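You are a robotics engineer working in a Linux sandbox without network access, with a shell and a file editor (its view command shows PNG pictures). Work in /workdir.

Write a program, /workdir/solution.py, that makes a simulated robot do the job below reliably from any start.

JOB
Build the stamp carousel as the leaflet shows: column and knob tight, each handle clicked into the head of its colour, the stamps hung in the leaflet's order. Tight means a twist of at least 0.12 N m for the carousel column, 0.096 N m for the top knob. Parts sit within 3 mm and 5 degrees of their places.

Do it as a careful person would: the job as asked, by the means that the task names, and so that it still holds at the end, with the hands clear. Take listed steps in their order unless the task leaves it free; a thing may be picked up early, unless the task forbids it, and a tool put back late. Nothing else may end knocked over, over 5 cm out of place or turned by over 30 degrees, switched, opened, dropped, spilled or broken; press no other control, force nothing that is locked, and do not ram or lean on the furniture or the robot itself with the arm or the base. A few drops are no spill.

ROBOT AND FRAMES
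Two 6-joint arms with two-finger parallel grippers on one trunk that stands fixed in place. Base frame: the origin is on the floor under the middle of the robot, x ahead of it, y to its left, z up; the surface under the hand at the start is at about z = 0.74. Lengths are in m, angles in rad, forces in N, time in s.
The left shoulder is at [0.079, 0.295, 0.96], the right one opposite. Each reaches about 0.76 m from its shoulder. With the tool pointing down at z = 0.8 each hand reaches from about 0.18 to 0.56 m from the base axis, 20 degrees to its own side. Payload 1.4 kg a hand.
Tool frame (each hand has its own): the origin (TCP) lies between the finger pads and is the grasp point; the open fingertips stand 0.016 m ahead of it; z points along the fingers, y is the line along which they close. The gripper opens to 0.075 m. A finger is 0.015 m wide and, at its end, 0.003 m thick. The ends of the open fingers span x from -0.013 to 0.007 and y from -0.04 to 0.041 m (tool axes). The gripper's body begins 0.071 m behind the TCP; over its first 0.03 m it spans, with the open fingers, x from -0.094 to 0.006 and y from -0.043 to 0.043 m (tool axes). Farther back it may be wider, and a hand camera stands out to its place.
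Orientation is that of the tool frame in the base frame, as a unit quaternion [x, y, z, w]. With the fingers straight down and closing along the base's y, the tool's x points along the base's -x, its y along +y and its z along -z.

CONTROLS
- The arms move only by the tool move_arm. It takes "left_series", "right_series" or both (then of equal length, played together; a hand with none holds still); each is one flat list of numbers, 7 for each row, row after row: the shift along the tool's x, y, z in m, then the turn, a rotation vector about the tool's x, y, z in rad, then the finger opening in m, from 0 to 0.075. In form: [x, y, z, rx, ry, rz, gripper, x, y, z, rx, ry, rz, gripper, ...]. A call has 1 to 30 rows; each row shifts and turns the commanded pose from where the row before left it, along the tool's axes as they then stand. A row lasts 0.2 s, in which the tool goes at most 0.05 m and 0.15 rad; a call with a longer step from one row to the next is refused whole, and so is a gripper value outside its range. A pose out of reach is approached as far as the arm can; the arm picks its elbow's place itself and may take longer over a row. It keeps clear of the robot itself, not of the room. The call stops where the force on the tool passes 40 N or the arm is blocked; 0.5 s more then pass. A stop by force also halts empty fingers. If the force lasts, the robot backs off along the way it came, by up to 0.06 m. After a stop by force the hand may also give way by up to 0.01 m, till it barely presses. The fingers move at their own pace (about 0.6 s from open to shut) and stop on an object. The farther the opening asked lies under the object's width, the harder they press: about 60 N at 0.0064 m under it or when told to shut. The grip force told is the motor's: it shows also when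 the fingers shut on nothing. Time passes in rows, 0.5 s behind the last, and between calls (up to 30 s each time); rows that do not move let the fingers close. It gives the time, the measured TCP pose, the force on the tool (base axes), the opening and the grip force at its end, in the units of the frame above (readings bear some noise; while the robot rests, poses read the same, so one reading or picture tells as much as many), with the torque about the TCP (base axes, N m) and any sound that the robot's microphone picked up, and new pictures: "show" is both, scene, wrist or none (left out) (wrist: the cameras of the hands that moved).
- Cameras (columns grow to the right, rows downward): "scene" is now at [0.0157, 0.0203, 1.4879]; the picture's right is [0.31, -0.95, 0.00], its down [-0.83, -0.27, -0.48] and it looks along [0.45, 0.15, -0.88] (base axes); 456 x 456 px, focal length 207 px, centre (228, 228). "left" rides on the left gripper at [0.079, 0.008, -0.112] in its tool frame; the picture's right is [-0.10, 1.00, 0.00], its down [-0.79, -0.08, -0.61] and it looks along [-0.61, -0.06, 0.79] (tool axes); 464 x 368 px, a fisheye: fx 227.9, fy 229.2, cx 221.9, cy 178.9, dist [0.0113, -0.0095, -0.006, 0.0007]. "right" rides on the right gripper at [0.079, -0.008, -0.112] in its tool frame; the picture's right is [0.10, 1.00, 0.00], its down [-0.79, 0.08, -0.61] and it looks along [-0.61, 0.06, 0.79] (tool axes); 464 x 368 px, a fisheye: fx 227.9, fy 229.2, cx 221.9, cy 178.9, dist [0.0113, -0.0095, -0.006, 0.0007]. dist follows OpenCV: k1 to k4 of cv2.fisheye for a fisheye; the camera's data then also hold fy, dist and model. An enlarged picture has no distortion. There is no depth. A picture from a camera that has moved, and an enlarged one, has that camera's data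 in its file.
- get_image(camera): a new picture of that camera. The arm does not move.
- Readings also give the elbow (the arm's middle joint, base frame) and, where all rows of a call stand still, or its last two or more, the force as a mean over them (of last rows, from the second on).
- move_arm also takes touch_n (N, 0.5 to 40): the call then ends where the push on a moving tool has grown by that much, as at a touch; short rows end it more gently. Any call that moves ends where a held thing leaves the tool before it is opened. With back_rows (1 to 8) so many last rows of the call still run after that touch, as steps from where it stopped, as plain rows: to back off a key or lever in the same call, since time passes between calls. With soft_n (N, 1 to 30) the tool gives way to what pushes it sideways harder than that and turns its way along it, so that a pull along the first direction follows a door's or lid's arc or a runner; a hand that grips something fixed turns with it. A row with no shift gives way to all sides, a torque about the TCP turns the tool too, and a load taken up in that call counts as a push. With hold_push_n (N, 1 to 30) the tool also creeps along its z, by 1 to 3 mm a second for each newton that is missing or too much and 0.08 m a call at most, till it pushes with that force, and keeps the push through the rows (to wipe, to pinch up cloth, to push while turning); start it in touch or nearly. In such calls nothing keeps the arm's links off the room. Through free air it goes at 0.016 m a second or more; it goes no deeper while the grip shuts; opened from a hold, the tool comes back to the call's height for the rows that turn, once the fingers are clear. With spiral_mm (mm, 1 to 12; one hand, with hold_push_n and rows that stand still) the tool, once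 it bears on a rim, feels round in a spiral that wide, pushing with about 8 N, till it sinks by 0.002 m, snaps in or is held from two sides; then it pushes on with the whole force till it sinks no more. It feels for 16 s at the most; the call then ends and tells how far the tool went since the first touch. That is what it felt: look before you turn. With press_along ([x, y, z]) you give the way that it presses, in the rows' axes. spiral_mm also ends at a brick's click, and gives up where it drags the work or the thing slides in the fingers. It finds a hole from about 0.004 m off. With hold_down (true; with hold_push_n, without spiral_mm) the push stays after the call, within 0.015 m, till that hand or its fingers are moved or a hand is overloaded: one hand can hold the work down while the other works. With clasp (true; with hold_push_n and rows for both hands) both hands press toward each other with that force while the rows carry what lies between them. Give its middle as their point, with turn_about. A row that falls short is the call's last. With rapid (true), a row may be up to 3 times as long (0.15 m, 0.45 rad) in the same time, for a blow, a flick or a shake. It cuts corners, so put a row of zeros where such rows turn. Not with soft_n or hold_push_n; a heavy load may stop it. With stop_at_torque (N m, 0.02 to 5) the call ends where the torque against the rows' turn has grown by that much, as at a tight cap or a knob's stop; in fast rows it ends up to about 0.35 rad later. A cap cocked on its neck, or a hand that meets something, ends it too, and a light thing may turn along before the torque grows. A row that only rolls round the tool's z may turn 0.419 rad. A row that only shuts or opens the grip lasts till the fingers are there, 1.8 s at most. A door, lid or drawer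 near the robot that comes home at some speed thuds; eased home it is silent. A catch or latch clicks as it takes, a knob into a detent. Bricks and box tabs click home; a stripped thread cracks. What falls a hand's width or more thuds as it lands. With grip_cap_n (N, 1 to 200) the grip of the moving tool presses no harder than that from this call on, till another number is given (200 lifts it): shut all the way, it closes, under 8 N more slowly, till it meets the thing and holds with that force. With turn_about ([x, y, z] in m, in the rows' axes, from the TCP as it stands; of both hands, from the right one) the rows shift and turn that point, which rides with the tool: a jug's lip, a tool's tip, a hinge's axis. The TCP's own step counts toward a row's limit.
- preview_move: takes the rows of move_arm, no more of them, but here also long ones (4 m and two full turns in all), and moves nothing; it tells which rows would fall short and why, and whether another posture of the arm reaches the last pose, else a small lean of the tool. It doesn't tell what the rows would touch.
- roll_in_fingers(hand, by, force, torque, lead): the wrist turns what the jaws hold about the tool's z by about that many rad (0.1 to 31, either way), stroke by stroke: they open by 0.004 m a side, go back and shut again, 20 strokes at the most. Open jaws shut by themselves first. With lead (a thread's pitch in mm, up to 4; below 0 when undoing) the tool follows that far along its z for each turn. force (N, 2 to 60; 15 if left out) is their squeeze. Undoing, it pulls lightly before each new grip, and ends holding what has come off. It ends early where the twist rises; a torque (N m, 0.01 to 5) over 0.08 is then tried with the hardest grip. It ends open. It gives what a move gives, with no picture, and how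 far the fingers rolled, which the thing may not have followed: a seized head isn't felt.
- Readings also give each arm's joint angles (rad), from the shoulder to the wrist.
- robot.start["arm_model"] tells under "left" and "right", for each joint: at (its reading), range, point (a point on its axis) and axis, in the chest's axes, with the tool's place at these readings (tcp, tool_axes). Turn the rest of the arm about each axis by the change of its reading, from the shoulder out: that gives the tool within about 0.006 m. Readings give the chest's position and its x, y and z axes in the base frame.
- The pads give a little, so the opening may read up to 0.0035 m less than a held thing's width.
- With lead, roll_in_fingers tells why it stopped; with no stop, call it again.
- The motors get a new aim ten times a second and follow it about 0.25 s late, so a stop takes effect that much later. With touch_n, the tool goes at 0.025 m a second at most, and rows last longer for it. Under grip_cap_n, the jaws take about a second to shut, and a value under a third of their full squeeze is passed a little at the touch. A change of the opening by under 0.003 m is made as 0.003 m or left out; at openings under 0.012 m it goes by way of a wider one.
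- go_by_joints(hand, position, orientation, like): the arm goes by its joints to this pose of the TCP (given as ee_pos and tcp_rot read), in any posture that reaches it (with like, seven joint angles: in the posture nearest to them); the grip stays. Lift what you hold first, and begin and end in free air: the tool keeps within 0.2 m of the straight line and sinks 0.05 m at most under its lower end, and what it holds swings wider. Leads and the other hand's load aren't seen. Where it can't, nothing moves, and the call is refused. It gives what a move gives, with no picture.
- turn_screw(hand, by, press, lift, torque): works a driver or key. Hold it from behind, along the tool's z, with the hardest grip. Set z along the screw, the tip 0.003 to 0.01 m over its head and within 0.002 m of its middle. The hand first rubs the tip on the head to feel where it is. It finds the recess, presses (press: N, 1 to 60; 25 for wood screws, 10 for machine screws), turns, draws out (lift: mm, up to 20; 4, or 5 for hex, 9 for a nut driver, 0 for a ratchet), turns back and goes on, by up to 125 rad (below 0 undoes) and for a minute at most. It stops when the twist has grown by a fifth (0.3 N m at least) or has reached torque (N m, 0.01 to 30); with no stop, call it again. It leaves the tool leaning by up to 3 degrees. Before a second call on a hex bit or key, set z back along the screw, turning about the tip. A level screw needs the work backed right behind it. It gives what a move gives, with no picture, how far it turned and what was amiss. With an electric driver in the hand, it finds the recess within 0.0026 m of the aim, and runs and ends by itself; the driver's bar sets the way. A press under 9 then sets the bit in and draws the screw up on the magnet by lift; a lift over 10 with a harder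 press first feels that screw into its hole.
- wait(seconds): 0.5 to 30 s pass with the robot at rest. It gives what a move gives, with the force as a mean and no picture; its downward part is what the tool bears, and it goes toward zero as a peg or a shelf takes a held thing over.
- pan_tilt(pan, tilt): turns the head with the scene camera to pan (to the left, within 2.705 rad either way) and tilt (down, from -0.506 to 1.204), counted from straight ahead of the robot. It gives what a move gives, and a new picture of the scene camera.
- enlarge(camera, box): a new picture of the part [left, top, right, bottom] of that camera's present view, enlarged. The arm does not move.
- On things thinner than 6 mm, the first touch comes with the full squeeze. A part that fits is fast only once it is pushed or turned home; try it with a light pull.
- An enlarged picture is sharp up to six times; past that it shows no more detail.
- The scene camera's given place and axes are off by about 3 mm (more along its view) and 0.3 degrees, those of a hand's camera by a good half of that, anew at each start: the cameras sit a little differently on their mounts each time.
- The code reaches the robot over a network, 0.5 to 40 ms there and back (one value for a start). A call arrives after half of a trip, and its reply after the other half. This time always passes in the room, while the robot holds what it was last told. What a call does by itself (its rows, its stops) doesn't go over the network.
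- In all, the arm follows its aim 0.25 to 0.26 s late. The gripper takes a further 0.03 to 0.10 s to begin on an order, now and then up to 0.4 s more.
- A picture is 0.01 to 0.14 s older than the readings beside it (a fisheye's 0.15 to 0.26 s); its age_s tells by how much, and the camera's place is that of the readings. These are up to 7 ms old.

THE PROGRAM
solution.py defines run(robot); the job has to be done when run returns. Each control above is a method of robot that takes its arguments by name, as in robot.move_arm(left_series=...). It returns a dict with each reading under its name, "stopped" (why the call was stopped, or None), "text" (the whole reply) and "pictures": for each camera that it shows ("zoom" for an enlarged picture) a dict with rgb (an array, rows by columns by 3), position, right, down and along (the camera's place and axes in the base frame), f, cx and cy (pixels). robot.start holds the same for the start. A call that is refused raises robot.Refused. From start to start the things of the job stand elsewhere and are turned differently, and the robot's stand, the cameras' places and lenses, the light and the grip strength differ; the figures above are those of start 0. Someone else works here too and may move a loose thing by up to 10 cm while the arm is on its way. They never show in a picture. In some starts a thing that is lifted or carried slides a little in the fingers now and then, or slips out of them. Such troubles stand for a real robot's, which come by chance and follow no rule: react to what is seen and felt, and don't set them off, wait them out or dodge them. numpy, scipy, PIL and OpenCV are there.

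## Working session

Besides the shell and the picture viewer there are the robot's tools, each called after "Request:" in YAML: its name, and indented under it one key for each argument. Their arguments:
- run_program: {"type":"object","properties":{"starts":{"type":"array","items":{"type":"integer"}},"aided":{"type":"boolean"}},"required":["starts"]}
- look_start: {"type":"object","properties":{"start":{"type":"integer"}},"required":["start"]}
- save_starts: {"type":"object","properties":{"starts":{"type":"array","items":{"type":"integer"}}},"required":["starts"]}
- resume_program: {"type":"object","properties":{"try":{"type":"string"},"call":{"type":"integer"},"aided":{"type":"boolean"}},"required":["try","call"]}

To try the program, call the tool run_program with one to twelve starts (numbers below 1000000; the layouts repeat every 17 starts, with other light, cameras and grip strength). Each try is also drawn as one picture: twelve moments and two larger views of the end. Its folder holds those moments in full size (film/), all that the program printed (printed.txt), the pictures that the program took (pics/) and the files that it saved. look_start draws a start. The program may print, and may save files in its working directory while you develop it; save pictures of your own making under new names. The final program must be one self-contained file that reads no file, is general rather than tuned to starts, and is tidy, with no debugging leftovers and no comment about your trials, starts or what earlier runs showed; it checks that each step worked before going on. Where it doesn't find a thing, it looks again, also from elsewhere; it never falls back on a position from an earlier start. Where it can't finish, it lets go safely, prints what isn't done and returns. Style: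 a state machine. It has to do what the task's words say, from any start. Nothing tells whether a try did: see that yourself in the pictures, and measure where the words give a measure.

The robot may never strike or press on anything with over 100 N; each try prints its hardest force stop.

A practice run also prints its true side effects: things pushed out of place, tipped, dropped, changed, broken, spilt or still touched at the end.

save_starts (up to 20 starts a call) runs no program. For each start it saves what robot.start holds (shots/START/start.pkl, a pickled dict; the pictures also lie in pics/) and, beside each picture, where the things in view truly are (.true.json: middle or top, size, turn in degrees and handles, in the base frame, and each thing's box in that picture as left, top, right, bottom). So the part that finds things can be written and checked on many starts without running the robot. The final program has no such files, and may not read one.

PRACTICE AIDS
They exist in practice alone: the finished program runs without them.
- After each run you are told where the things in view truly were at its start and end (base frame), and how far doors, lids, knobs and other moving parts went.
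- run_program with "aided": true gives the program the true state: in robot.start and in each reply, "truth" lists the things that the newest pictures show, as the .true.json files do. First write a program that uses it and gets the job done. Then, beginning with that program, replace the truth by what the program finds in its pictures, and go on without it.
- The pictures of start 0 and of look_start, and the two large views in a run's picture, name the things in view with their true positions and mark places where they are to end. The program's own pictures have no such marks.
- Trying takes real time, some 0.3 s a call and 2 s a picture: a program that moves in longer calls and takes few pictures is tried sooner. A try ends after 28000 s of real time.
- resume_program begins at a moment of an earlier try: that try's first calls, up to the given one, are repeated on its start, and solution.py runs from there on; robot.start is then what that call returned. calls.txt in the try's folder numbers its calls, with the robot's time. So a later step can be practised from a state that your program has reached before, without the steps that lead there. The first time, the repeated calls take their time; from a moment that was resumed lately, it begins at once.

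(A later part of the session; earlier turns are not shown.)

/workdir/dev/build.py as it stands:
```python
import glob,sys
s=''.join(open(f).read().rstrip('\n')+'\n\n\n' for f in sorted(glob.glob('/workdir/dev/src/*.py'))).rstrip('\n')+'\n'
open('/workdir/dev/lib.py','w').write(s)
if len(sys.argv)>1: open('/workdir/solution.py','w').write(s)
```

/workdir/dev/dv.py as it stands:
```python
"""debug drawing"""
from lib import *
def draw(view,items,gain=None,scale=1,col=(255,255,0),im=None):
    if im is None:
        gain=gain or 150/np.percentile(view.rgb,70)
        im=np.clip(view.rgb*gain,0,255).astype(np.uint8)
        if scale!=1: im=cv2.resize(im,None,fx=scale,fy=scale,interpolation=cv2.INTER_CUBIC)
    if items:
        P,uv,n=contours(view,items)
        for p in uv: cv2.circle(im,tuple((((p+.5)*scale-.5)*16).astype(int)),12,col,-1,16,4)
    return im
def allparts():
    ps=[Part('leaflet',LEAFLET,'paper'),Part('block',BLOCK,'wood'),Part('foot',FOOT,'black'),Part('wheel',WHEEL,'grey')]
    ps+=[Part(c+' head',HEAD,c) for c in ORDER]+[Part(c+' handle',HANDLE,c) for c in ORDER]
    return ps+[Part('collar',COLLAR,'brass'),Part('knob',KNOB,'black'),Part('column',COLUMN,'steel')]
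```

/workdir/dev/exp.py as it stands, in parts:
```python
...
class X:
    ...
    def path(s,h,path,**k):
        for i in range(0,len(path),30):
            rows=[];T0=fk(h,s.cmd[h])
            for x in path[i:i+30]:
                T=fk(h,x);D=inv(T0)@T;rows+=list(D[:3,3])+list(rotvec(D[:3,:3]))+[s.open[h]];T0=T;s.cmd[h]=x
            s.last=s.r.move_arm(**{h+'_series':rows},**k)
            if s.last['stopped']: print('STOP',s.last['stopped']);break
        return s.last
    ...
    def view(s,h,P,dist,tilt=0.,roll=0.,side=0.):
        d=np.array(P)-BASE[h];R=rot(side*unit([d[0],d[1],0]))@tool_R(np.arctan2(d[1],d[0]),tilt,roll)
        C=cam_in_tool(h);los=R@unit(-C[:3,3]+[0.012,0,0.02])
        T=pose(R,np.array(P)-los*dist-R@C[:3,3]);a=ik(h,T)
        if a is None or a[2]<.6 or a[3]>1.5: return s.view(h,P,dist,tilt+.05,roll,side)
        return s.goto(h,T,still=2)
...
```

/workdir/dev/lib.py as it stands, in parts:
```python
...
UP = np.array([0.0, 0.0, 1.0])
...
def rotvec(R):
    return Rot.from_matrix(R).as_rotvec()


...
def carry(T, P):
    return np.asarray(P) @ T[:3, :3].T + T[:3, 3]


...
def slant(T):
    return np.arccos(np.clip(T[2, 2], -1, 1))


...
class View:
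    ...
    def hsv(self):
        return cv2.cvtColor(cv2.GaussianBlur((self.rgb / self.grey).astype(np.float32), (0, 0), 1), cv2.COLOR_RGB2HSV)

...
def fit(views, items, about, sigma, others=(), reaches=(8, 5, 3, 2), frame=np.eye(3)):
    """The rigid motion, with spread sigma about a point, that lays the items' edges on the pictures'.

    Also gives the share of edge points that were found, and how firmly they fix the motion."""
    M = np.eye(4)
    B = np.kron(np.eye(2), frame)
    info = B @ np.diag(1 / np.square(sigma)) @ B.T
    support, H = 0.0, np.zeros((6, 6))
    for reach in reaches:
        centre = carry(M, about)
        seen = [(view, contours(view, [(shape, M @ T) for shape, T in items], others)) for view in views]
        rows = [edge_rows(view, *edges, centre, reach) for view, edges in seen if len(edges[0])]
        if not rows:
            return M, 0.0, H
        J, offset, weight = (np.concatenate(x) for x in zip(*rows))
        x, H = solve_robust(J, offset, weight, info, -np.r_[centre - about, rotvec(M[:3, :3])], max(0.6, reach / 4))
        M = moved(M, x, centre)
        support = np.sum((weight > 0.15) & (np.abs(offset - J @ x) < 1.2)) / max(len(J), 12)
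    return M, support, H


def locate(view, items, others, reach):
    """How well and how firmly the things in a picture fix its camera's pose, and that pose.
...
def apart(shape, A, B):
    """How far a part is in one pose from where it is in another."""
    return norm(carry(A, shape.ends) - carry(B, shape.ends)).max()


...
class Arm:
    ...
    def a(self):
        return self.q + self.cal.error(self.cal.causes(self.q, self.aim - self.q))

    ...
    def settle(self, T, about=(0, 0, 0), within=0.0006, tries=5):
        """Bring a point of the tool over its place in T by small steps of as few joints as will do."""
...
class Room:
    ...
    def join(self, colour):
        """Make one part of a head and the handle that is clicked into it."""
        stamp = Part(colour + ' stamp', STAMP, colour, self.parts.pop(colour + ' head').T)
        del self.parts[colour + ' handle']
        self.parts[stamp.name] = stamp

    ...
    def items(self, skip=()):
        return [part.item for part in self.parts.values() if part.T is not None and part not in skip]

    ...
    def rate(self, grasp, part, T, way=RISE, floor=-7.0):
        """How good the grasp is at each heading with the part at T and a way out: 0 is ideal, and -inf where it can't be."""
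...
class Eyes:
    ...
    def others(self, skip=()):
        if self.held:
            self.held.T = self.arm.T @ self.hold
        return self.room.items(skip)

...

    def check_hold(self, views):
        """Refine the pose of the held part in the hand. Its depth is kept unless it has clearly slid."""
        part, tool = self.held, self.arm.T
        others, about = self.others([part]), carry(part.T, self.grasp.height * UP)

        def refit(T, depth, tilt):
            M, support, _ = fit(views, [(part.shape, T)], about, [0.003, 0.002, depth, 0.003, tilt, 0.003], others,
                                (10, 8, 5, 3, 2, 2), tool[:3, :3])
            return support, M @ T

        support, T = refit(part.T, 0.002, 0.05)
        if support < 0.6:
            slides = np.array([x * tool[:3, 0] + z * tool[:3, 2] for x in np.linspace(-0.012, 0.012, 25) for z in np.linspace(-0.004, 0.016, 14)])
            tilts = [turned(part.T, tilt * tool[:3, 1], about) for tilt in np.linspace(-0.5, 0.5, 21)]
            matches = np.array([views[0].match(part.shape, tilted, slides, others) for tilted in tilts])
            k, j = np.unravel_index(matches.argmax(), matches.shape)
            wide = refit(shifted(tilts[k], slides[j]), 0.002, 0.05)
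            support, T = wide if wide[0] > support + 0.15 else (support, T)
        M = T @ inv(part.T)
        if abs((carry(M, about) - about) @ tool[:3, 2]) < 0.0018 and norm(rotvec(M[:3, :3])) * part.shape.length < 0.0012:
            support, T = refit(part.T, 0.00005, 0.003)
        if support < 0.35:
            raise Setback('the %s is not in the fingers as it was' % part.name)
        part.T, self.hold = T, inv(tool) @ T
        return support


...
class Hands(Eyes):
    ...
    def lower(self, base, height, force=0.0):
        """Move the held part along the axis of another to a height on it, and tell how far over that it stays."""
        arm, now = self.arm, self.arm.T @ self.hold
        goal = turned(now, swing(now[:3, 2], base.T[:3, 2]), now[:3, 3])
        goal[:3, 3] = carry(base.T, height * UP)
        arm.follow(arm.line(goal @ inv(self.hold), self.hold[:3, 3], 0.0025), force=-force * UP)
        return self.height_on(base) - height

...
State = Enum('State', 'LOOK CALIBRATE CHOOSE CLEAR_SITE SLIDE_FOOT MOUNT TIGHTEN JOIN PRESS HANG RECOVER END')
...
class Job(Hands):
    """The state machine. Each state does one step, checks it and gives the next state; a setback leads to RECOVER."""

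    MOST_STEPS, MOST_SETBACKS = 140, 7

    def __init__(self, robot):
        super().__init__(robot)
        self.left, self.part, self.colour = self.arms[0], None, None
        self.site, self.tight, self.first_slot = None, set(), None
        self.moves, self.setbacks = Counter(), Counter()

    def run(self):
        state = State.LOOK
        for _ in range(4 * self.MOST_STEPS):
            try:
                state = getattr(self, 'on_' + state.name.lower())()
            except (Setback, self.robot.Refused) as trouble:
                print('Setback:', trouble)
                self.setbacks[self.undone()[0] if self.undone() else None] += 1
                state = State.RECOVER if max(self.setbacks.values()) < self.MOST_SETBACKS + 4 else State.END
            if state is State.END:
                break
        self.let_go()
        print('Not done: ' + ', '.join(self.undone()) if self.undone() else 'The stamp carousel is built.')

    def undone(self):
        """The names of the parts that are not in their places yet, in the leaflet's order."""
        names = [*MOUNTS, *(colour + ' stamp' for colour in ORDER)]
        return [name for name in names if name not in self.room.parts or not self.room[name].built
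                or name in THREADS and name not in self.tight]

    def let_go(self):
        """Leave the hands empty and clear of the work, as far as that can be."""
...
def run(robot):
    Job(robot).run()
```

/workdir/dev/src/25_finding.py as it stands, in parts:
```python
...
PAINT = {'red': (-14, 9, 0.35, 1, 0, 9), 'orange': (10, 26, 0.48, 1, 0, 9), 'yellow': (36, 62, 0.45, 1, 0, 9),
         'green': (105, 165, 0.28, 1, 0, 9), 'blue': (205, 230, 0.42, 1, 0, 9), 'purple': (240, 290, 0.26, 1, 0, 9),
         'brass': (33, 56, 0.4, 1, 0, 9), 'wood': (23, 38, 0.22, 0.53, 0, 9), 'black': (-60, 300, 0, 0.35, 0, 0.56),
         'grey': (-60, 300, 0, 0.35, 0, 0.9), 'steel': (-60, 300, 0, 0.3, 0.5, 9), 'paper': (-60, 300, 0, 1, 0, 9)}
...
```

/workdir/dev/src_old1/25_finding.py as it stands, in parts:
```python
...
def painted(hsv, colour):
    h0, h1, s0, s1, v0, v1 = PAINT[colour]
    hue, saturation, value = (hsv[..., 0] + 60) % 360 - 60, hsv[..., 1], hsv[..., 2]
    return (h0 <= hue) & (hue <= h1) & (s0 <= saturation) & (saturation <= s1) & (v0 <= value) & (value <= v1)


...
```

```bash
cd /workdir/dev; python3 - <<'E'
s=open('src/50_job.py').read()
old=s[s.index("    def run(self):\n        state"):s.index("    def undone(self)")]
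new='''    def run(self):
        for _ in range(self.MOST_STEPS):
            if self.state is not State.END:
                self.state = self.step()
        self.let_go()
        print('Not done: ' + ', '.join(self.undone()) if self.undone() else 'The stamp carousel is built.')

    def step(self):
        try:
            return getattr(self, 'on_' + self.state.name.lower())()
        except (Setback, self.robot.Refused) as trouble:
            print('Setback:', trouble)
            self.setbacks[self.undone()[0] if self.undone() else None] += 1
            return State.RECOVER if max(self.setbacks.values()) < self.MOST_SETBACKS + 4 else State.END

'''
s=s.replace(old,new).replace("MOST_STEPS, MOST_SETBACKS = 140, 7","MOST_STEPS, MOST_SETBACKS = 400, 7")
s=s.replace("self.left, self.part, self.colour = self.arms[0], None, None","self.state, self.left, self.part, self.colour = State.LOOK, self.arms[0], None, None")
open('src/50_job.py','w').write(s)
E
cp dbg.py dbg_old.py
cat > dbg.py <<'E'
"""experiment harness: call counting, checkpoints at every state, tracing, overlays"""
from lib import *
import lib,pickle,time,os,io,sys,hashlib,traceback
from dv import draw
np.set_printoptions(precision=1,suppress=True,linewidth=190)
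SH={n:getattr(lib,n) for n in dir(lib) if n.isupper() and isinstance(getattr(lib,n),(Round,Slab))}
T0=time.time()
LOGF=[None]
def log(*a):
    if LOGF[0] is None: LOGF[0]=open('log.txt','w')
    print(*a,file=LOGF[0],flush=True)
class Rob:
    def __init__(s,r,n=0): s.r,s.n,s.start,s.Refused=r,n,r.start,r.Refused;s.truth=r.start.get('truth');s.clock=r.start['clock'];s.last=r.start
    def __getattr__(s,k):
        def f(**kw):
            s.n+=1;rep=getattr(s.r,k)(**kw);s.clock=rep.get('clock',s.clock);s.last=rep
            if rep.get('truth'): s.truth=rep['truth']
            if rep.get('heard'): log('  [%d] heard: %s'%(s.n,rep['heard']))
            if rep.get('stopped'): log('  [%d] STOPPED: %s'%(s.n,rep['stopped']))
            return rep
        return f
def key(rep): return hashlib.md5(repr([rep.get(k) for k in ('clock','left_ee_pos','right_ee_pos','left_wrist_force','right_wrist_force')]).encode()).hexdigest()[:12]
class Pk(pickle.Pickler):
    def persistent_id(s,o):
        if isinstance(o,Rob): return 'robot'
        if isinstance(o,(Round,Slab)):
            for n,v in SH.items():
                if v is o: return n
def save(H,name=None):
    os.makedirs('/workdir/ck',exist_ok=True)
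    keep=[A.reply for A in H.arms]
    for A in H.arms: A.reply={**{k:v for k,v in A.reply.items() if k!='truth'},'pictures':{}}
    p='/workdir/ck/%s.pkl'%key(H.robot.last)
    if H.robot.n!=save.n:
        with open(p,'wb') as f: Pk(f).dump((H.robot.n,H))
        open('ck.txt','a').write('%d %s %s\n'%(H.robot.n,p,H.state.name))
    save.n=H.robot.n
    for A,r in zip(H.arms,keep): A.reply=r
save.n=-1
def load(robot,path=None):
    R=Rob(robot) if robot else None
    class U(pickle.Unpickler):
        def persistent_load(s,k): return R if k=='robot' else SH[k]
    n,H=U(open(path or '/workdir/ck/%s.pkl'%key(robot.start),'rb')).load()
    if R: R.n=n
    return H
def ck(run,n):
    for l in open('/workdir/runs/%s/ck.txt'%run):
        if int(l.split()[0])==n: return load(None,l.split()[1])
def snap(H,view,tag,items=None):
    if not SNAP[0]: return
    c=time.process_time()
    im=draw(view,H.others() if items is None else items,scale=1.5 if view.size[0]<600 else 1)
    cv2.putText(im,'%d %s'%(H.robot.n,tag),(5,22),0,.7,(0,255,0),2)
    k=0
    while os.path.exists('v/%04d_%d.jpg'%(H.robot.n,k)): k+=1
    os.makedirs('v',exist_ok=True);cv2.imwrite('v/%04d_%d.jpg'%(H.robot.n,k),im[...,::-1],[1,88])
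def mm(v): return np.asarray(v)*1000
def diff(A,B,about=(0,0,0)): return np.r_[carry(A,about)-carry(B,about),rotvec(A[:3,:3]@B[:3,:3].T)]*1000
SNAP=[1];VERB=[1]
def wrap(C,name):
    def deco(f):
        f0=getattr(C,name)
        setattr(C,name,lambda *a,**k:f(f0,*a,**k))
    return deco
def trace():
    @wrap(Eyes,'sight')
    def _(f,self,part,views,*a,**k):
        T=part.T;r=f(self,part,views,*a,**k);log('  [%d] sight %s %.2f'%(self.robot.n,part.name,r),diff(part.T,T,part.shape.bulb)[[0,1,2,5]])
        if not isinstance(views[-1],Plan): snap(self,views[-1],'sight %s %.2f'%(part.name,r))
        return r
    @wrap(Eyes,'check_hold')
    def _(f,self,views,*a,**k):
        h=self.hold
        try: r=f(self,views,*a,**k)
        except Setback: snap(self,views[-1],'hold FAIL');raise
        log('  [%d] hold %.2f'%(self.robot.n,r),diff(self.hold,h,self.grasp.height*UP));snap(self,views[-1],'hold %.2f'%r)
        return r
    @wrap(lib,'locate')
    def _(f,view,*a):
        r=f(view,*a);log('  [%d] locate(%d) %.2f'%(CUR[0].robot.n,a[-1],r[0]),diff(r[2],view.T,(0,0,.15)));return r
    @wrap(Eyes,'seek')
    def _(f,self,plan,parts):
        parts=list(parts);old={p:p.T for p in parts};f(self,plan,parts)
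        if len(parts)<19:
            for p in parts: log('  [%d] sought %s:'%(self.robot.n,p.name),None if p.T is None else (mm(p.place),'tilt %.0f'%np.degrees(slant(p.T)),None if old[p] is None else 'moved %.1f'%mm(apart(p.shape,p.T,old[p]))))
        snap(self,plan,'plan')
    @wrap(Eyes,'confirm')
    def _(f,self,plan):
        old={p:p.T for p in self.room.parts.values()};r=f(self,plan)
        for p,T in old.items():
            if T is not None and p.T is not None and not p.built and apart(p.shape,p.T,T)>.001: log('  [%d] confirm moved %s'%(self.robot.n,p.name),diff(p.T,T,p.shape.bulb)[[0,1,2,5]])
        return r
    @wrap(Hands,'lower')
    def _(f,self,base,height,*a,**k):
        r=f(self,base,height,*a,**k);P=self.arm.T@self.hold
        log('  [%d] lower %.1f %s ->'%(self.robot.n,height*1e3,a),mm(P[:3,3]-base.T[:3,3]),mm(P[:2,2]));return r
    @wrap(Hands,'twist')
    def _(f,self,base,to,*a,**k):
        r=f(self,base,to,*a,**k);P=self.arm.T@self.hold
        log('  [%d] twist %.2f -> %.2f Nm'%(self.robot.n,to,r),mm(P[:3,3]-base.T[:3,3]),'open %.1f'%mm(self.arm.opening));return r
    @wrap(Hands,'take')
    def _(f,self,part,g,h=None):
        log('  [%d] take %s %s grip %d lean %.0f merit %.2f at'%(self.robot.n,part.name,g.arm.side,g.grip,np.degrees(g.lean),self.room.rate(g,part,part.T).max()),mm(part.place))
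        try: f(self,part,g,h)
        finally: log('  [%d] took: opening %.1f (width %.1f)'%(self.robot.n,mm(g.arm.opening),mm(g.width)))
    @wrap(Hands,'put')
    def _(f,self,goal,*a,**k):
        log('  [%d] put %s at'%(self.robot.n,self.held.name),mm(carry(goal,self.held.shape.bulb)));f(self,goal,*a,**k)
    @wrap(Arm,'settle')
    def _(f,self,T,about=(0,0,0),*a,**k):
        n=self.robot.n;r=f(self,T,about,*a,**k);log('  [%d] settle(%d)'%(self.robot.n,self.robot.n-n),diff(self.T,T,about));return r
    @wrap(Job,'step')
    def _(f,self):
        CUR[0]=self
        if self.state is not State.CHOOSE:
            log('== [%d] %s %s  robot %.0f s, real %.0f s'%(self.robot.n,self.state.name,self.undone()[:1],self.robot.clock,time.time()-T0))
        save(self)
        if STOP[0] and STOP[0](self): raise Stop()
        return f(self)
    def pr(*a): log('!! [%d]'%CUR[0].robot.n,*a);print('[%d]'%CUR[0].robot.n,*a)
    lib.print=pr
class Stop(Exception): pass
CUR=[None];STOP=[None]
def drive(robot,stop=None,prepare=None):
    trace();STOP[0]=stop
    J=load(robot) if robot.start['clock']>0 else Job(Rob(robot))
    CUR[0]=J
    if prepare: prepare(J)
    try: J.run()
    except Stop: print('stopped at',J.robot.n,J.state.name)
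    except Exception: log(traceback.format_exc());print(traceback.format_exc()[-600:])
    print('calls %d robot %.0f s real %.0f s'%(J.robot.n,J.robot.clock,time.time()-T0));log('END real %.0f'%(time.time()-T0))
    return J
E
sleep 240; cat /tmp/a.txt /tmp/b.txt | grep -v '^  route'
```

```text
The stamp carousel is built.
## 0 74s site [0.35 0.32 0.  ] n 24 worst -0.8 
   foot[L0 0 -0.7]drag9 column[L1 -55 -0.6 -0.6]>41,20 column[L0 0 -0.3 -0.1]IN wheel[L0 0 -0.4 -0.1]IN collar[L0 0 -0.5 -0.1]IN knob[R0 40 -0.3 -0.1]>38,11 knob[L0 0 -0.1 -0.2]IN rh[L1 60 -0.8 -0.6]IN rS[L0 10 -0.1 -0.2]HANG oh[R0 -85 -0.1 -0.2]>35,5 oh[R0 60 -0.3 -0.3]IN oS[L0 0 -0.1 -0.1]HANG yh[L0 105 -0.2 -0.2]>35,5 yh[R0 60 -0.3 -0.4]IN yS[L0 0 -0.1 -0.2]HANG gH[R0 45 -0.3 -0.3]>43,10 gh[L1 60 -0.8 -0.5]IN gS[L0 10 -0.1 -0.3]HANG bH[R0 45 -0.6 -0.3]>38,15 bh[L0 110 -0.3 -0.2]>34,0 bh[R0 60 -0.3 -0.3]IN bS[L0 0 -0.1 -0.1]HANG ph[L0 50 -0.3 -0.2]IN pS[L0 30 -0.2 -0.3]HANG
Setback: no way to take the column
Setback: no way to take the column
Not done: column, wheel, collar, knob, red stamp, orange stamp, yellow stamp, green stamp, blue stamp, purple stamp
## 2 18s site None n 2 worst -1.3 
   gh[L0 -75 -0.2 -0.3]>39,-12 foot[L0 15 -1.3]drag26
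The stamp carousel is built.
## 4 82s site [0.42 0.22 0.  ] n 22 worst -0.9 
   column[L2 58 -0.9 -0.8]>29,8 foot[L0 5 -0.9]drag10 column[L0 0 -0.2 -0.1]IN wheel[L0 0 -0.4 -0.2]IN collar[L0 0 -0.6 -0.2]IN knob[L0 0 -0.2 -0.3]IN rH[R0 45 -0.3 -0.4]>34,-5 rh[L1 60 -0.7 -0.6]IN rS[L0 20 -0.1 -0.2]HANG oh[R0 60 -0.5 -0.5]IN oS[L0 20 -0.2 -0.2]HANG yH[R0 5 -0.1 -0.2]>28,12 yh[R0 90 -0.1 -0.2]>29,-14 yh[R0 50 -0.3 -0.3]IN yS[L0 10 -0.2 -0.2]HANG gh[R1 60 -0.8 -0.5]IN gS[L0 10 -0.2 -0.2]HANG bh[R0 60 -0.3 -0.6]IN bS[L0 10 -0.2 -0.2]HANG ph[R0 -60 -0.2 -0.2]>35,9 ph[L0 50 -0.3 -0.3]IN pS[L0 10 -0.1 -0.2]HANG
The stamp carousel is built.
## 6 73s site [0.4  0.25 0.  ] n 22 worst -2.7 
   yH[L0 20 -0.2 -0.3]>45,-5 ph[L0 -85 -0.1 -0.2]>43,3 foot[L0 15 -1.4]drag14 column[L1 -50 -0.9 -0.5]>38,13 column[L0 0 -0.3 -0.2]IN wheel[L0 10 -0.5 -0.1]IN collar[L0 10 -0.9 -0.1]IN knob[L0 0 -0.4 -0.5]IN rh[R0 -80 -0.1 -0.1]>44,-10 rh[R0 50 -0.4 -0.4]IN rS[L0 20 -0.2 -0.2]HANG oh[R1 60 -0.9 -0.7]IN oS[L0 30 -0.4 -0.3]HANG yh[L0 50 -0.3 -0.2]IN yS[L0 20 -0.3 -0.2]HANG gh[R1 60 -0.8 -0.4]IN gS[R0 50 -0.3 -0.3]HANG bh[R3 115 -2.7 -0.8]>41,-11 bh[R0 50 -0.4 -0.3]IN bS[L0 10 -0.4 -0.2]HANG ph[L0 50 -0.4 -0.3]IN pS[L0 20 -0.1 -0.2]HANG
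Setback: no way to take the column
Setback: no way to take the column
Not done: column, wheel, collar, knob, red stamp, orange stamp, yellow stamp, green stamp, blue stamp, purple stamp
## 8 54s site None n 5 worst -1.3 
   oH[L0 -5 -0.2 -0.2]>30,29 rh[L0 -80 -0.1 -0.3]>34,-13 gh[R1 -85 -0.6 -0.3]>30,13 knob[L0 0 -0.1 -0.1]>30,36 foot[L0 15 -1.3]drag10
Setback: no way to clear a place for the carousel
Setback: no way to clear a place for the carousel
Not done: column, wheel, collar, knob, red stamp, orange stamp, yellow stamp, green stamp, blue stamp, purple stamp
## 10 25s site None n 1 worst -0.1 
   knob[L0 -10 -0.1 -0.0]>32,40
Setback: no way to take the column
Setback: no way to take the column
Not done: column, wheel, collar, knob, red stamp, orange stamp, yellow stamp, green stamp, blue stamp, purple stamp
## 12 21s site None n 3 worst -1.0 
   collar[L0 0 -0.5 -0.5]>34,5 knob[L0 -10 -0.1 -0.2]>39,2 foot[L0 5 -1.0]drag14
The stamp carousel is built.
## 14 76s site [0.41 0.2  0.  ] n 22 worst -1.4 
   column[L1 -55 -0.8 -0.5]>31,30 foot[L0 20 -1.4]drag16 column[L0 0 -0.2 -0.1]IN wheel[L0 0 -0.4 -0.2]IN collar[L0 0 -0.7 -0.2]IN knob[L0 0 -0.1 -0.3]IN rh[L0 80 -0.1 -0.2]>33,9 rh[L0 50 -0.4 -0.3]IN rS[L0 20 -0.1 -0.2]HANG oh[R1 60 -0.5 -0.6]IN oS[L0 20 -0.1 -0.2]HANG yH[R0 0 -0.1 -0.2]>34,4 yh[R0 90 -0.1 -0.2]>37,-21 yh[R0 50 -0.3 -0.3]IN yS[L0 0 -0.1 -0.1]HANG gh[R1 60 -0.5 -0.5]IN gS[R0 50 -0.4 -0.4]HANG bh[R0 -40 -0.4 -0.3]>38,4 bh[L0 58 -0.4 -0.4]IN bS[L0 0 -0.2 -0.2]HANG ph[R0 55 -0.3 -0.4]IN pS[R0 40 -0.3 -0.3]HANG
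The stamp carousel is built.
## 16 103s site [0.42 0.26 0.  ] n 26 worst -1.9 
   knob[L0 -5 -0.1 -0.1]>36,4 foot[L0 5 -1.0]drag12 column[R0 -50 -0.9 -0.4]>33,11 column[L0 0 -0.2 -0.2]IN wheel[L0 10 -0.5 -0.1]IN collar[L0 0 -0.5 -0.2]IN knob[L0 0 -0.1 -0.3]IN rh[L0 110 -0.3 -0.2]>30,-8 rh[R0 58 -0.4 -0.3]IN rS[L0 20 -0.3 -0.2]HANG oH[R0 30 -0.3 -0.4]>47,11 oh[R1 85 -1.9 -0.4]>38,4 oh[R0 55 -0.4 -0.2]IN oS[L0 20 -0.1 -0.2]HANG yH[R0 0 -0.1 -0.4]>36,10 yh[R0 95 -0.2 -0.3]>31,-15 yh[R0 50 -0.3 -0.2]IN yS[L0 0 -0.1 -0.2]HANG gH[L0 40 -0.3 -0.3]>47,11 gh[L0 58 -1.2 -0.3]IN gS[L0 10 -0.1 -0.2]HANG bh[L0 58 -0.4 -0.5]IN bS[L0 0 -0.1 -0.2]HANG ph[L0 90 -0.3 -0.2]>39,10 ph[L0 50 -0.4 -0.2]IN pS[L0 20 -0.3 -0.2]HANG
The stamp carousel is built.
## 1 105s site [0.38 0.24 0.  ] n 26 worst -2.4 
   yh[L0 -70 -0.3 -0.3]>55,20 collar[L0 0 -0.6 -0.7]>35,-7 knob[L0 10 -0.1 -0.0]>34,8 column[L1 -55 -0.8 -0.7]>35,-1 foot[L0 30 -1.9]drag31 column[L0 0 -0.4 -0.1]IN wheel[L0 10 -0.5 -0.1]IN collar[L0 0 -0.7 -0.2]IN knob[L0 0 -0.1 -0.3]IN rh[R0 95 -0.2 -0.4]>41,2 rh[L0 58 -0.3 -0.3]IN rS[L0 30 -0.2 -0.3]HANG oh[L0 125 -0.3 -0.3]>34,-18 oh[R0 50 -0.3 -0.3]IN oS[L0 10 -0.2 -0.2]HANG yh[L0 53 -0.4 -0.2]IN yS[L0 40 -0.3 -0.4]HANG gh[R3 105 -2.4 -0.6]>37,-6 gh[L0 50 -0.4 -0.2]IN gS[L0 20 -0.2 -0.3]HANG bh[R3 95 -0.9 -0.5]>37,-6 bh[L0 50 -0.4 -0.2]IN bS[L0 20 -0.4 -0.2]HANG pH[R0 5 -0.1 -0.2]>44,-5 ph[L1 60 -0.9 -0.5]IN pS[L0 20 -0.2 -0.2]HANG
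The stamp carousel is built.
## 3 94s site [0.43 0.26 0.  ] n 26 worst -1.8 
   ph[L0 -80 -0.1 -0.2]>49,11 collar[L0 0 -0.6 -0.5]>38,40 column[L1 60 -0.7 -0.6]>38,46 foot[L0 20 -1.4]drag17 column[L0 0 -0.2 -0.1]IN wheel[L0 10 -0.5 -0.1]IN collar[L0 0 -0.5 -0.2]IN knob[L0 0 -0.1 -0.3]IN rh[R0 90 -0.2 -0.4]>52,-22 rh[R0 60 -0.6 -0.4]IN rS[L0 20 -0.1 -0.2]HANG oh[R0 85 -0.1 -0.3]>43,-15 oh[R0 50 -0.4 -0.3]IN oS[L0 30 -0.2 -0.3]HANG yh[L0 -80 -0.1 -0.1]>42,3 yh[R0 50 -0.4 -0.3]IN yS[L0 0 -0.4 -0.1]HANG gH[R0 50 -0.7 -0.3]>40,11 gh[R3 125 -1.8 -0.9]>41,-16 gh[R0 50 -0.4 -0.2]IN gS[L0 10 -0.1 -0.2]HANG bh[R0 -85 -0.1 -0.2]>39,-10 bh[R0 50 -0.3 -0.3]IN bS[L0 0 -0.2 -0.1]HANG ph[L0 55 -0.4 -0.2]IN pS[L0 30 -0.3 -0.3]HANG
The stamp carousel is built.
## 5 117s site [0.36 0.3  0.  ] n 27 worst -2.0 
   column[L1 -55 -0.9 -0.5]>32,8 foot[L0 5 -1.0]drag25 column[L0 0 -0.2 -0.1]IN wheel[L0 0 -0.4 -0.1]IN collar[L0 20 -1.1 -0.1]IN knob[L0 30 -0.2 -0.2]>40,13 knob[L0 0 -0.1 -0.2]IN rH[R0 -10 -0.2 -0.2]>33,-8 rh[L0 85 -0.2 -0.2]>41,16 rh[L0 60 -0.3 -0.4]IN rS[L0 10 -0.2 -0.2]HANG oh[L0 -80 -0.4 -0.2]>41,16 oh[L0 60 -0.3 -0.3]IN oS[L0 20 -0.4 -0.2]HANG yh[L0 -85 -0.2 -0.3]>34,-11 yh[R0 50 -0.3 -0.3]IN yS[L0 0 -0.1 -0.2]HANG gH[R0 10 -0.2 -0.4]>37,9 gh[R0 120 -0.3 -0.4]>34,-11 gh[R0 50 -0.3 -0.2]IN gS[L0 10 -0.1 -0.3]HANG bh[R3 120 -2.0 -0.6]>39,6 bh[L0 50 -0.3 -0.2]IN bS[L0 0 -0.4 -0.1]HANG ph[R1 125 -0.7 -0.3]>38,7 ph[L0 50 -0.3 -0.2]IN pS[L0 20 -0.3 -0.2]HANG
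The stamp carousel is built.
## 7 111s site [0.43 0.26 0.  ] n 27 worst -2.3 
   rH[L0 0 -0.1 -0.1]>37,13 foot[L0 10 -1.0]drag9 column[L1 60 -1.5 -0.7]>37,35 column[L0 0 -0.2 -0.2]IN wheel[L0 10 -0.5 -0.1]IN collar[L0 10 -1.0 -0.1]IN knob[L0 0 -0.1 -0.5]IN rh[R0 -75 -0.1 -0.3]>41,2 rh[R0 60 -0.3 -0.3]IN rS[L0 20 -0.1 -0.2]HANG oh[R1 60 -0.8 -0.6]IN oS[L0 20 -0.4 -0.2]HANG yH[L0 40 -0.3 -0.3]>56,16 yh[L0 130 -0.3 -0.3]>37,-0 yh[R0 58 -0.3 -0.3]IN yS[L0 20 -0.2 -0.2]HANG gH[R0 5 -0.1 -0.1]>41,-6 gh[L0 90 -0.4 -0.1]>35,47 gh[L0 60 -0.3 -0.3]IN gS[L0 20 -0.2 -0.2]HANG bH[R1 55 -1.3 -0.8]>45,12 bh[R0 -85 -0.1 -0.2]>42,-14 bh[R0 50 -0.3 -0.2]IN bS[L0 10 -0.1 -0.2]HANG ph[R3 -70 -2.3 -0.6]>42,-14 ph[R0 50 -0.3 -0.2]IN pS[L0 20 -0.1 -0.2]HANG
The stamp carousel is built.
## 9 65s site [0.4  0.27 0.  ] n 23 worst -1.5 
   rh[L0 -60 -0.3 -0.6]>60,37 knob[L0 15 -0.1 -0.0]>40,9 foot[L0 10 -1.0]drag13 column[L1 -50 -0.6 -0.5]>39,16 column[L0 0 -0.2 -0.1]IN wheel[L0 0 -0.4 -0.2]IN collar[L0 20 -1.5 -0.1]IN knob[L0 0 -0.1 -0.3]IN rh[L0 58 -0.6 -0.3]IN rS[L0 20 -0.4 -0.2]HANG oh[R0 60 -0.8 -0.3]IN oS[R0 45 -0.3 -0.2]>45,11 oS[L0 20 -0.1 -0.2]HANG yh[L0 125 -0.4 -0.3]>40,-8 yh[R0 50 -0.4 -0.2]IN yS[L0 0 -0.1 -0.1]HANG gh[L0 58 -0.5 -0.3]IN gS[L0 30 -0.2 -0.4]HANG bh[R1 -40 -1.0 -0.3]>42,14 bh[L0 50 -0.3 -0.3]IN bS[L0 0 -0.4 -0.2]HANG ph[R0 50 -0.4 -0.2]IN pS[R0 50 -0.3 -0.4]HANG
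The stamp carousel is built.
## 11 105s site [0.41 0.17 0.  ] n 23 worst -1.2 
   yH[L0 15 -0.2 -0.2]>50,32 foot[L0 5 -0.9]drag5 column[L1 -45 -0.6 -0.4]>34,8 column[L0 0 -0.2 -0.2]IN wheel[L0 0 -0.4 -0.3]IN collar[L0 -20 -1.2 -0.2]IN knob[L0 0 -0.4 -0.4]IN rh[L1 80 -0.9 -0.2]>25,24 rh[L0 50 -0.3 -0.2]IN rS[L0 20 -0.2 -0.2]HANG oh[R0 -45 -0.3 -0.2]>27,25 oh[L0 60 -0.4 -0.3]IN oS[L0 40 -0.3 -0.3]HANG yh[R0 -60 -0.2 -0.3]>27,25 yh[L0 60 -0.4 -0.5]IN yS[L0 10 -0.1 -0.2]HANG gh[R0 105 -0.5 -0.3]>30,-8 gh[R0 60 -0.2 -0.4]IN gS[L0 10 -0.1 -0.2]HANG bh[R1 58 -0.7 -0.8]IN bS[L0 10 -0.2 -0.2]HANG ph[R0 60 -0.3 -0.3]IN pS[L0 10 -0.2 -0.2]HANG
The stamp carousel is built.
## 13 64s site [0.39 0.31 0.  ] n 24 worst -1.0 
   column[L1 60 -1.0 -0.6]>39,10 foot[L0 10 -1.0]drag19 column[L0 0 -0.3 -0.1]IN wheel[L1 10 -0.4 -0.2]IN collar[L0 0 -0.5 -0.2]IN knob[L0 50 -0.3 -0.3]>40,14 knob[L0 0 -0.1 -0.3]IN rh[R0 -55 -0.2 -0.4]>46,18 rh[L0 53 -0.3 -0.3]IN rS[L0 20 -0.1 -0.2]HANG oh[R0 60 -0.4 -0.3]IN oS[R0 55 -0.4 -0.3]>40,14 oS[L0 10 -0.1 -0.2]HANG yh[R0 60 -0.5 -0.3]IN yS[L0 30 -0.3 -0.4]HANG gh[R0 80 -0.1 -0.4]>41,-8 gh[R0 50 -0.4 -0.2]IN gS[L0 20 -0.4 -0.3]HANG bh[R0 -80 -0.1 -0.1]>43,-14 bh[R0 50 -0.4 -0.3]IN bS[L0 0 -0.2 -0.1]HANG ph[L0 115 -0.4 -0.5]>45,13 ph[L0 50 -0.4 -0.2]IN pS[L0 20 -0.3 -0.2]HANG
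The stamp carousel is built.
## 15 60s site [0.4  0.32 0.  ] n 21 worst -1.6 
   foot[L0 5 -0.9]drag11 column[L1 -55 -0.7 -0.5]>40,20 column[L0 0 -0.2 -0.1]IN wheel[L1 10 -0.3 -0.2]IN collar[L0 10 -0.8 -0.0]IN knob[L0 0 -0.1 -0.3]IN rh[L1 60 -0.7 -0.4]IN rS[L0 40 -0.3 -0.3]HANG oh[R1 -65 -1.6 -0.4]>42,17 oh[L0 50 -0.3 -0.2]IN oS[L0 10 -0.2 -0.2]HANG yh[L0 50 -0.6 -0.2]IN yS[L0 30 -0.2 -0.3]HANG gh[L1 58 -0.6 -0.4]IN gS[L0 40 -0.3 -0.5]HANG bh[L0 -55 -0.3 -0.4]>43,15 bh[L0 50 -0.3 -0.2]IN bS[L0 0 -0.4 -0.1]HANG ph[L0 -75 -0.2 -0.2]>42,17 ph[L0 50 -0.3 -0.2]IN pS[L0 20 -0.2 -0.2]HANG
```

```bash
cd /workdir/dev; python3 - <<'E'
s=open('dbg.py').read()
s=s.replace("""        save(self)
        if STOP""","""        save(self)
        if self.state is State.CHOOSE and self.robot.truth: open('truth.jsonl','a').write(json.dumps([self.robot.n,self.robot.truth],default=lambda o:o.tolist())+'\\n')
        if STOP""").replace("hashlib,traceback","hashlib,traceback,json")
open('dbg.py','w').write(s)
E
python3 build.py; cat > /workdir/solution.py <<'E'
import sys; sys.path.insert(0,'/workdir/dev')
from dbg import *
def run(robot):
    drive(robot,stop=lambda J:sum(J.setbacks.values())>=3)
E
```

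```text
(no output)
```

Request:
run_program:
  starts: [0]
  aided: true

```text
start 0: the program ran to its end; ended at 10 s after 14 calls; force stops 0; side effects: none; picture: runs/045_start0/film.png
truly, at the start (base frame, m): carousel foot middle [0.418, 0.264, 0.757], turned -169.0 degrees; stamp wheel middle [0.442, 0.45, 0.752], turned -17.0 degrees; brass collar middle [0.395, 0.112, 0.745], turned -8.0 degrees; stamp head middle [0.341, 0.029, 0.752], turned -74.0 degrees; stamp head middle [0.315, 0.183, 0.752], turned 6.0 degrees; stamp head middle [0.288, 0.089, 0.752], turned 155.0 degrees; stamp head middle [0.631, -0.178, 0.752], turned -127.0 degrees; stamp head middle [0.644, -0.008, 0.752], turned -115.0 degrees; stamp head middle [0.336, -0.175, 0.752], turned 66.0 degrees; carousel column middle [0.5, 0.063, 0.751], turned 134.0 degrees; top knob middle [0.551, 0.052, 0.754], turned 13.0 degrees; stamp handle middle [0.468, 0.13, 0.752], turned 138.0 degrees; stamp handle middle [0.3, -0.073, 0.752], turned 83.0 degrees; stamp handle middle [0.544, 0.262, 0.752], turned -136.0 degrees; stamp handle middle [0.374, -0.074, 0.752], turned 45.0 degrees; stamp handle middle [0.542, 0.159, 0.752], turned -82.0 degrees
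truly, at the end (base frame, m): carousel foot middle [0.418, 0.264, 0.757], turned -169.0 degrees; stamp wheel middle [0.442, 0.45, 0.752], turned -17.0 degrees; brass collar middle [0.395, 0.112, 0.745], turned -8.0 degrees; stamp head middle [0.341, 0.029, 0.752], turned -74.0 degrees; stamp head middle [0.315, 0.183, 0.752], turned 6.0 degrees; stamp head middle [0.288, 0.089, 0.752], turned 155.0 degrees; stamp head middle [0.631, -0.178, 0.752], turned -127.0 degrees; stamp head middle [0.644, -0.008, 0.752], turned -115.0 degrees; stamp head middle [0.336, -0.175, 0.752], turned 66.0 degrees; carousel column middle [0.5, 0.063, 0.751], turned 134.0 degrees; top knob middle [0.551, 0.052, 0.754], turned 13.0 degrees; stamp handle middle [0.468, 0.13, 0.752], turned 138.0 degrees; stamp handle middle [0.3, -0.073, 0.752], turned 83.0 degrees; stamp handle middle [0.544, 0.262, 0.752], turned -136.0 degrees; stamp handle middle [0.374, -0.074, 0.752], turned 45.0 degrees; stamp handle middle [0.542, 0.159, 0.752], turned -82.0 degrees
, in _
    parts=list(parts);old={p:p.T for p in parts};f(self,plan,parts)
                                                 ~^^^^^^^^^^^^^^^^^
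  File "/workdir/dev/lib.py", line 1394, in seek
    merit, T = plan.find(part, others, holes)
               ~~~~~~~~~^^^^^^^^^^^^^^^^^^^^^
  File "/workdir/dev/lib.py", line 787, in find
    shape, mask = part.shape, self.paint_of(part)
                              ~~~~~~~~~~~~~^^^^^^
  File "/workdir/dev/lib.py", line 759, in paint_of
    mask = painted(self.hsv, part.colour) & ~self.taken
           ^^^^^^^
NameError: name 'painted' is not defined

calls 14 robot 10 s real 12 s
```

```bash
cd /workdir/dev; grep -n -A8 "^def painted" src_old1/*.py; python3 -c "import pyflakes" ; cat > chk.py <<'E'
import ast,builtins,re,sys
src=open('/workdir/dev/lib.py').read();t=ast.parse(src)
import importlib;lib=importlib.import_module('lib')
import dis,types
def walk(c):
    for i in dis.get_instructions(c):
        if i.opname=='LOAD_GLOBAL' and not hasattr(lib,i.argval) and not hasattr(builtins,i.argval): print('undefined',i.argval,'in',c.co_qualname)
    for k in c.co_consts:
        if isinstance(k,types.CodeType): walk(k)
walk(compile(src,'lib','exec'))
defs=[n.name for n in ast.walk(t) if isinstance(n,(ast.FunctionDef,ast.ClassDef))]+[n for n in vars(lib) if n.isupper()]
for d in sorted(set(defs)):
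    if len(re.findall(r'\b%s\b'%d,src))<2 and not d.startswith(('on_','__')): print('unused',d)
attrs={n.attr for n in ast.walk(t) if isinstance(n,ast.Attribute) and isinstance(n.value,ast.Name) and n.value.id in('self','arm','room','part','plan','view','grasp')}
sets={n.attr for n in ast.walk(t) if isinstance(n,ast.Attribute) and isinstance(n.ctx,ast.Store)}|set(defs)|{n.id for n in ast.walk(t) if isinstance(n,ast.Name) and isinstance(n.ctx,ast.Store)}
print('attrs never set',attrs-sets)
print('longest line',max(map(len,src.split('\n'))),'lines',src.count('\n'))
E
python3 chk.py
```

```text
src_old1/25_finding.py:28:def painted(hsv, colour):
src_old1/25_finding.py-29-    h0, h1, s0, s1, v0, v1 = PAINT[colour]
src_old1/25_finding.py-30-    hue, saturation, value = (hsv[..., 0] + 60) % 360 - 60, hsv[..., 1], hsv[..., 2]
src_old1/25_finding.py-31-    return (h0 <= hue) & (hue <= h1) & (s0 <= saturation) & (saturation <= s1) & (v0 <= value) & (value <= v1)
src_old1/25_finding.py-32-
src_old1/25_finding.py-33-
src_old1/25_finding.py-34-class Plan(View):
src_old1/25_finding.py-35-    """Pictures of the scene camera joined into one that looks straight down."""
src_old1/25_finding.py-36-
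undefined painted in Plan.paint_of
undefined painted in Plan.shows_bulb
unused PAINT
attrs never set set()
longest line 146 lines 2098Traceback (most recent call last):
  File "<string>", line 1, in <module>
    import pyflakes
ModuleNotFoundError: No module named 'pyflakes'
```

```bash
cd /workdir/dev; python3 - <<'E'
s=open('src/25_finding.py').read()
s=s.replace('''class Plan(View):''','''def painted(hsv, colour):
    h0, h1, s0, s1, v0, v1 = PAINT[colour]
    hue, saturation, value = (hsv[..., 0] + 60) % 360 - 60, hsv[..., 1], hsv[..., 2]
    return (h0 <= hue) & (hue <= h1) & (s0 <= saturation) & (saturation <= s1) & (v0 <= value) & (value <= v1)


class Plan(View):''')
open('src/25_finding.py','w').write(s)
E
python3 build.py; python3 chk.py
```

```text
attrs never set set()
longest line 146 lines 2104
```

Request:
run_program:
  starts: [0]
  aided: true

```text
start 0: the program ran to its end; ended at 1850 s after 941 calls; force stops 0; side effects: sc handle5 is still touched; picture: runs/046_start0/film.png
truly, at the start (base frame, m): carousel foot middle [0.418, 0.264, 0.757], turned -169.0 degrees; stamp wheel middle [0.442, 0.45, 0.752], turned -17.0 degrees; brass collar middle [0.395, 0.112, 0.745], turned -8.0 degrees; stamp head middle [0.341, 0.029, 0.752], turned -74.0 degrees; stamp head middle [0.315, 0.183, 0.752], turned 6.0 degrees; stamp head middle [0.288, 0.089, 0.752], turned 155.0 degrees; stamp head middle [0.631, -0.178, 0.752], turned -127.0 degrees; stamp head middle [0.644, -0.008, 0.752], turned -115.0 degrees; stamp head middle [0.336, -0.175, 0.752], turned 66.0 degrees; carousel column middle [0.5, 0.063, 0.751], turned 134.0 degrees; top knob middle [0.551, 0.052, 0.754], turned 13.0 degrees; stamp handle middle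 [0.468, 0.13, 0.752], turned 138.0 degrees; stamp handle middle [0.3, -0.073, 0.752], turned 83.0 degrees; stamp handle middle [0.544, 0.262, 0.752], turned -136.0 degrees; stamp handle middle [0.374, -0.074, 0.752], turned 45.0 degrees; stamp handle middle [0.542, 0.159, 0.752], turned -82.0 degrees
truly, at the end (base frame, m): stamp wheel middle [0.349, 0.326, 0.869], turned -26.0 degrees; stamp head middle [0.335, -0.174, 0.752], turned 67.0 degrees; top knob middle [0.348, 0.326, 0.907], turned 152.0 degrees; stamp handle middle [0.398, 0.359, 0.853], turned 140.0 degrees; stamp handle middle [0.345, 0.385, 0.853], turned -11.0 degrees; stamp handle middle [0.297, 0.352, 0.853], turned 77.0 degrees; stamp handle middle [0.335, -0.174, 0.787], turned -110.0 degrees; handle block middle [0.5, -0.06, 0.748], turned -90.0 degrees
[449] Setback: the left arm stopped: stopped in row 6 (left hand): the held thing left the tool; the commanded pose is now the measured one
[873] Setback: the left arm stopped: stopped in row 8 (left hand): the held thing left the tool; the commanded pose is now the measured one
[941] Setback: the left arm stopped: stopped in row 5 (left hand): the arm was blocked; the commanded pose is now the measured one
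stopped at 941 RECOVER
calls 941 robot 1850 s real 2328 s
```

```bash
cd /workdir/runs/046_start0; grep -E "^==|^!!|heard|STOPPED" log.txt
```

```text
== [2] LOOK ['column']  robot 2 s, real 1 s
== [14] CALIBRATE ['column']  robot 10 s, real 26 s
== [27] SLIDE_FOOT ['column']  robot 102 s, real 124 s
== [40] LOOK ['column']  robot 135 s, real 157 s
== [50] MOUNT ['column']  robot 139 s, real 168 s
== [62] LOOK ['column']  robot 176 s, real 206 s
== [73] MOUNT ['column']  robot 186 s, real 220 s
== [92] TIGHTEN ['column']  robot 230 s, real 270 s
== [172] LOOK ['wheel']  robot 421 s, real 489 s
== [182] MOUNT ['wheel']  robot 426 s, real 498 s
== [198] LOOK ['collar']  robot 463 s, real 544 s
== [208] MOUNT ['collar']  robot 467 s, real 552 s
== [228] LOOK ['knob']  robot 510 s, real 605 s
== [238] MOUNT ['knob']  robot 514 s, real 614 s
== [252] LOOK ['knob']  robot 551 s, real 652 s
== [262] MOUNT ['knob']  robot 558 s, real 662 s
== [276] TIGHTEN ['knob']  robot 590 s, real 698 s
== [390] LOOK ['red stamp']  robot 874 s, real 1086 s
== [400] JOIN ['red stamp']  robot 878 s, real 1095 s
  [424] heard: snap
== [427] LOOK ['red stamp']  robot 936 s, real 1160 s
== [438] HANG ['red stamp']  robot 949 s, real 1176 s
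  [448] STOPPED: stopped in row 6 (left hand): the held thing left the tool; the commanded pose is now the measured one
!! [449] Setback: the left arm stopped: stopped in row 6 (left hand): the held thing left the tool; the commanded pose is now the measured one
== [449] RECOVER ['red stamp']  robot 972 s, real 1195 s
== [452] LOOK ['red stamp']  robot 977 s, real 1199 s
== [462] HANG ['red stamp']  robot 982 s, real 1209 s
== [482] LOOK ['orange stamp']  robot 1028 s, real 1270 s
== [492] JOIN ['orange stamp']  robot 1035 s, real 1278 s
== [503] LOOK ['orange stamp']  robot 1070 s, real 1318 s
== [514] JOIN ['orange stamp']  robot 1079 s, real 1330 s
  [545] heard: snap
== [548] LOOK ['orange stamp']  robot 1151 s, real 1414 s
== [558] HANG ['orange stamp']  robot 1158 s, real 1425 s
== [580] LOOK ['yellow stamp']  robot 1209 s, real 1498 s
== [590] JOIN ['yellow stamp']  robot 1214 s, real 1507 s
== [604] LOOK ['yellow stamp']  robot 1256 s, real 1556 s
== [614] JOIN ['yellow stamp']  robot 1262 s, real 1567 s
  [639] heard: snap
== [642] LOOK ['yellow stamp']  robot 1323 s, real 1637 s
== [652] HANG ['yellow stamp']  robot 1330 s, real 1647 s
== [670] LOOK ['green stamp']  robot 1381 s, real 1723 s
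== [680] JOIN ['green stamp']  robot 1386 s, real 1733 s
== [693] LOOK ['green stamp']  robot 1430 s, real 1788 s
== [703] JOIN ['green stamp']  robot 1437 s, real 1799 s
== [727] LOOK ['green stamp']  robot 1490 s, real 1864 s
== [737] PRESS ['green stamp']  robot 1496 s, real 1873 s
  [745] heard: snap
== [748] LOOK ['green stamp']  robot 1520 s, real 1898 s
== [758] HANG ['green stamp']  robot 1525 s, real 1907 s
== [776] LOOK ['blue stamp']  robot 1565 s, real 1968 s
== [786] JOIN ['blue stamp']  robot 1572 s, real 1976 s
== [801] LOOK ['blue stamp']  robot 1619 s, real 2032 s
== [811] JOIN ['blue stamp']  robot 1626 s, real 2042 s
== [821] LOOK ['blue stamp']  robot 1662 s, real 2085 s
== [831] JOIN ['blue stamp']  robot 1669 s, real 2096 s
  [849] heard: snap
== [852] LOOK ['blue stamp']  robot 1714 s, real 2150 s
== [862] HANG ['blue stamp']  robot 1720 s, real 2161 s
  [872] STOPPED: stopped in row 8 (left hand): the held thing left the tool; the commanded pose is now the measured one
!! [873] Setback: the left arm stopped: stopped in row 8 (left hand): the held thing left the tool; the commanded pose is now the measured one
== [873] RECOVER ['blue stamp']  robot 1743 s, real 2181 s
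== [876] LOOK ['blue stamp']  robot 1748 s, real 2186 s
== [886] HANG ['blue stamp']  robot 1753 s, real 2196 s
== [909] LOOK ['purple stamp']  robot 1798 s, real 2260 s
== [919] JOIN ['purple stamp']  robot 1804 s, real 2269 s
  [940] STOPPED: stopped in row 5 (left hand): the arm was blocked; the commanded pose is now the measured one
!! [941] Setback: the left arm stopped: stopped in row 5 (left hand): the arm was blocked; the commanded pose is now the measured one
== [941] RECOVER ['purple stamp']  robot 1850 s, real 2328 s
```

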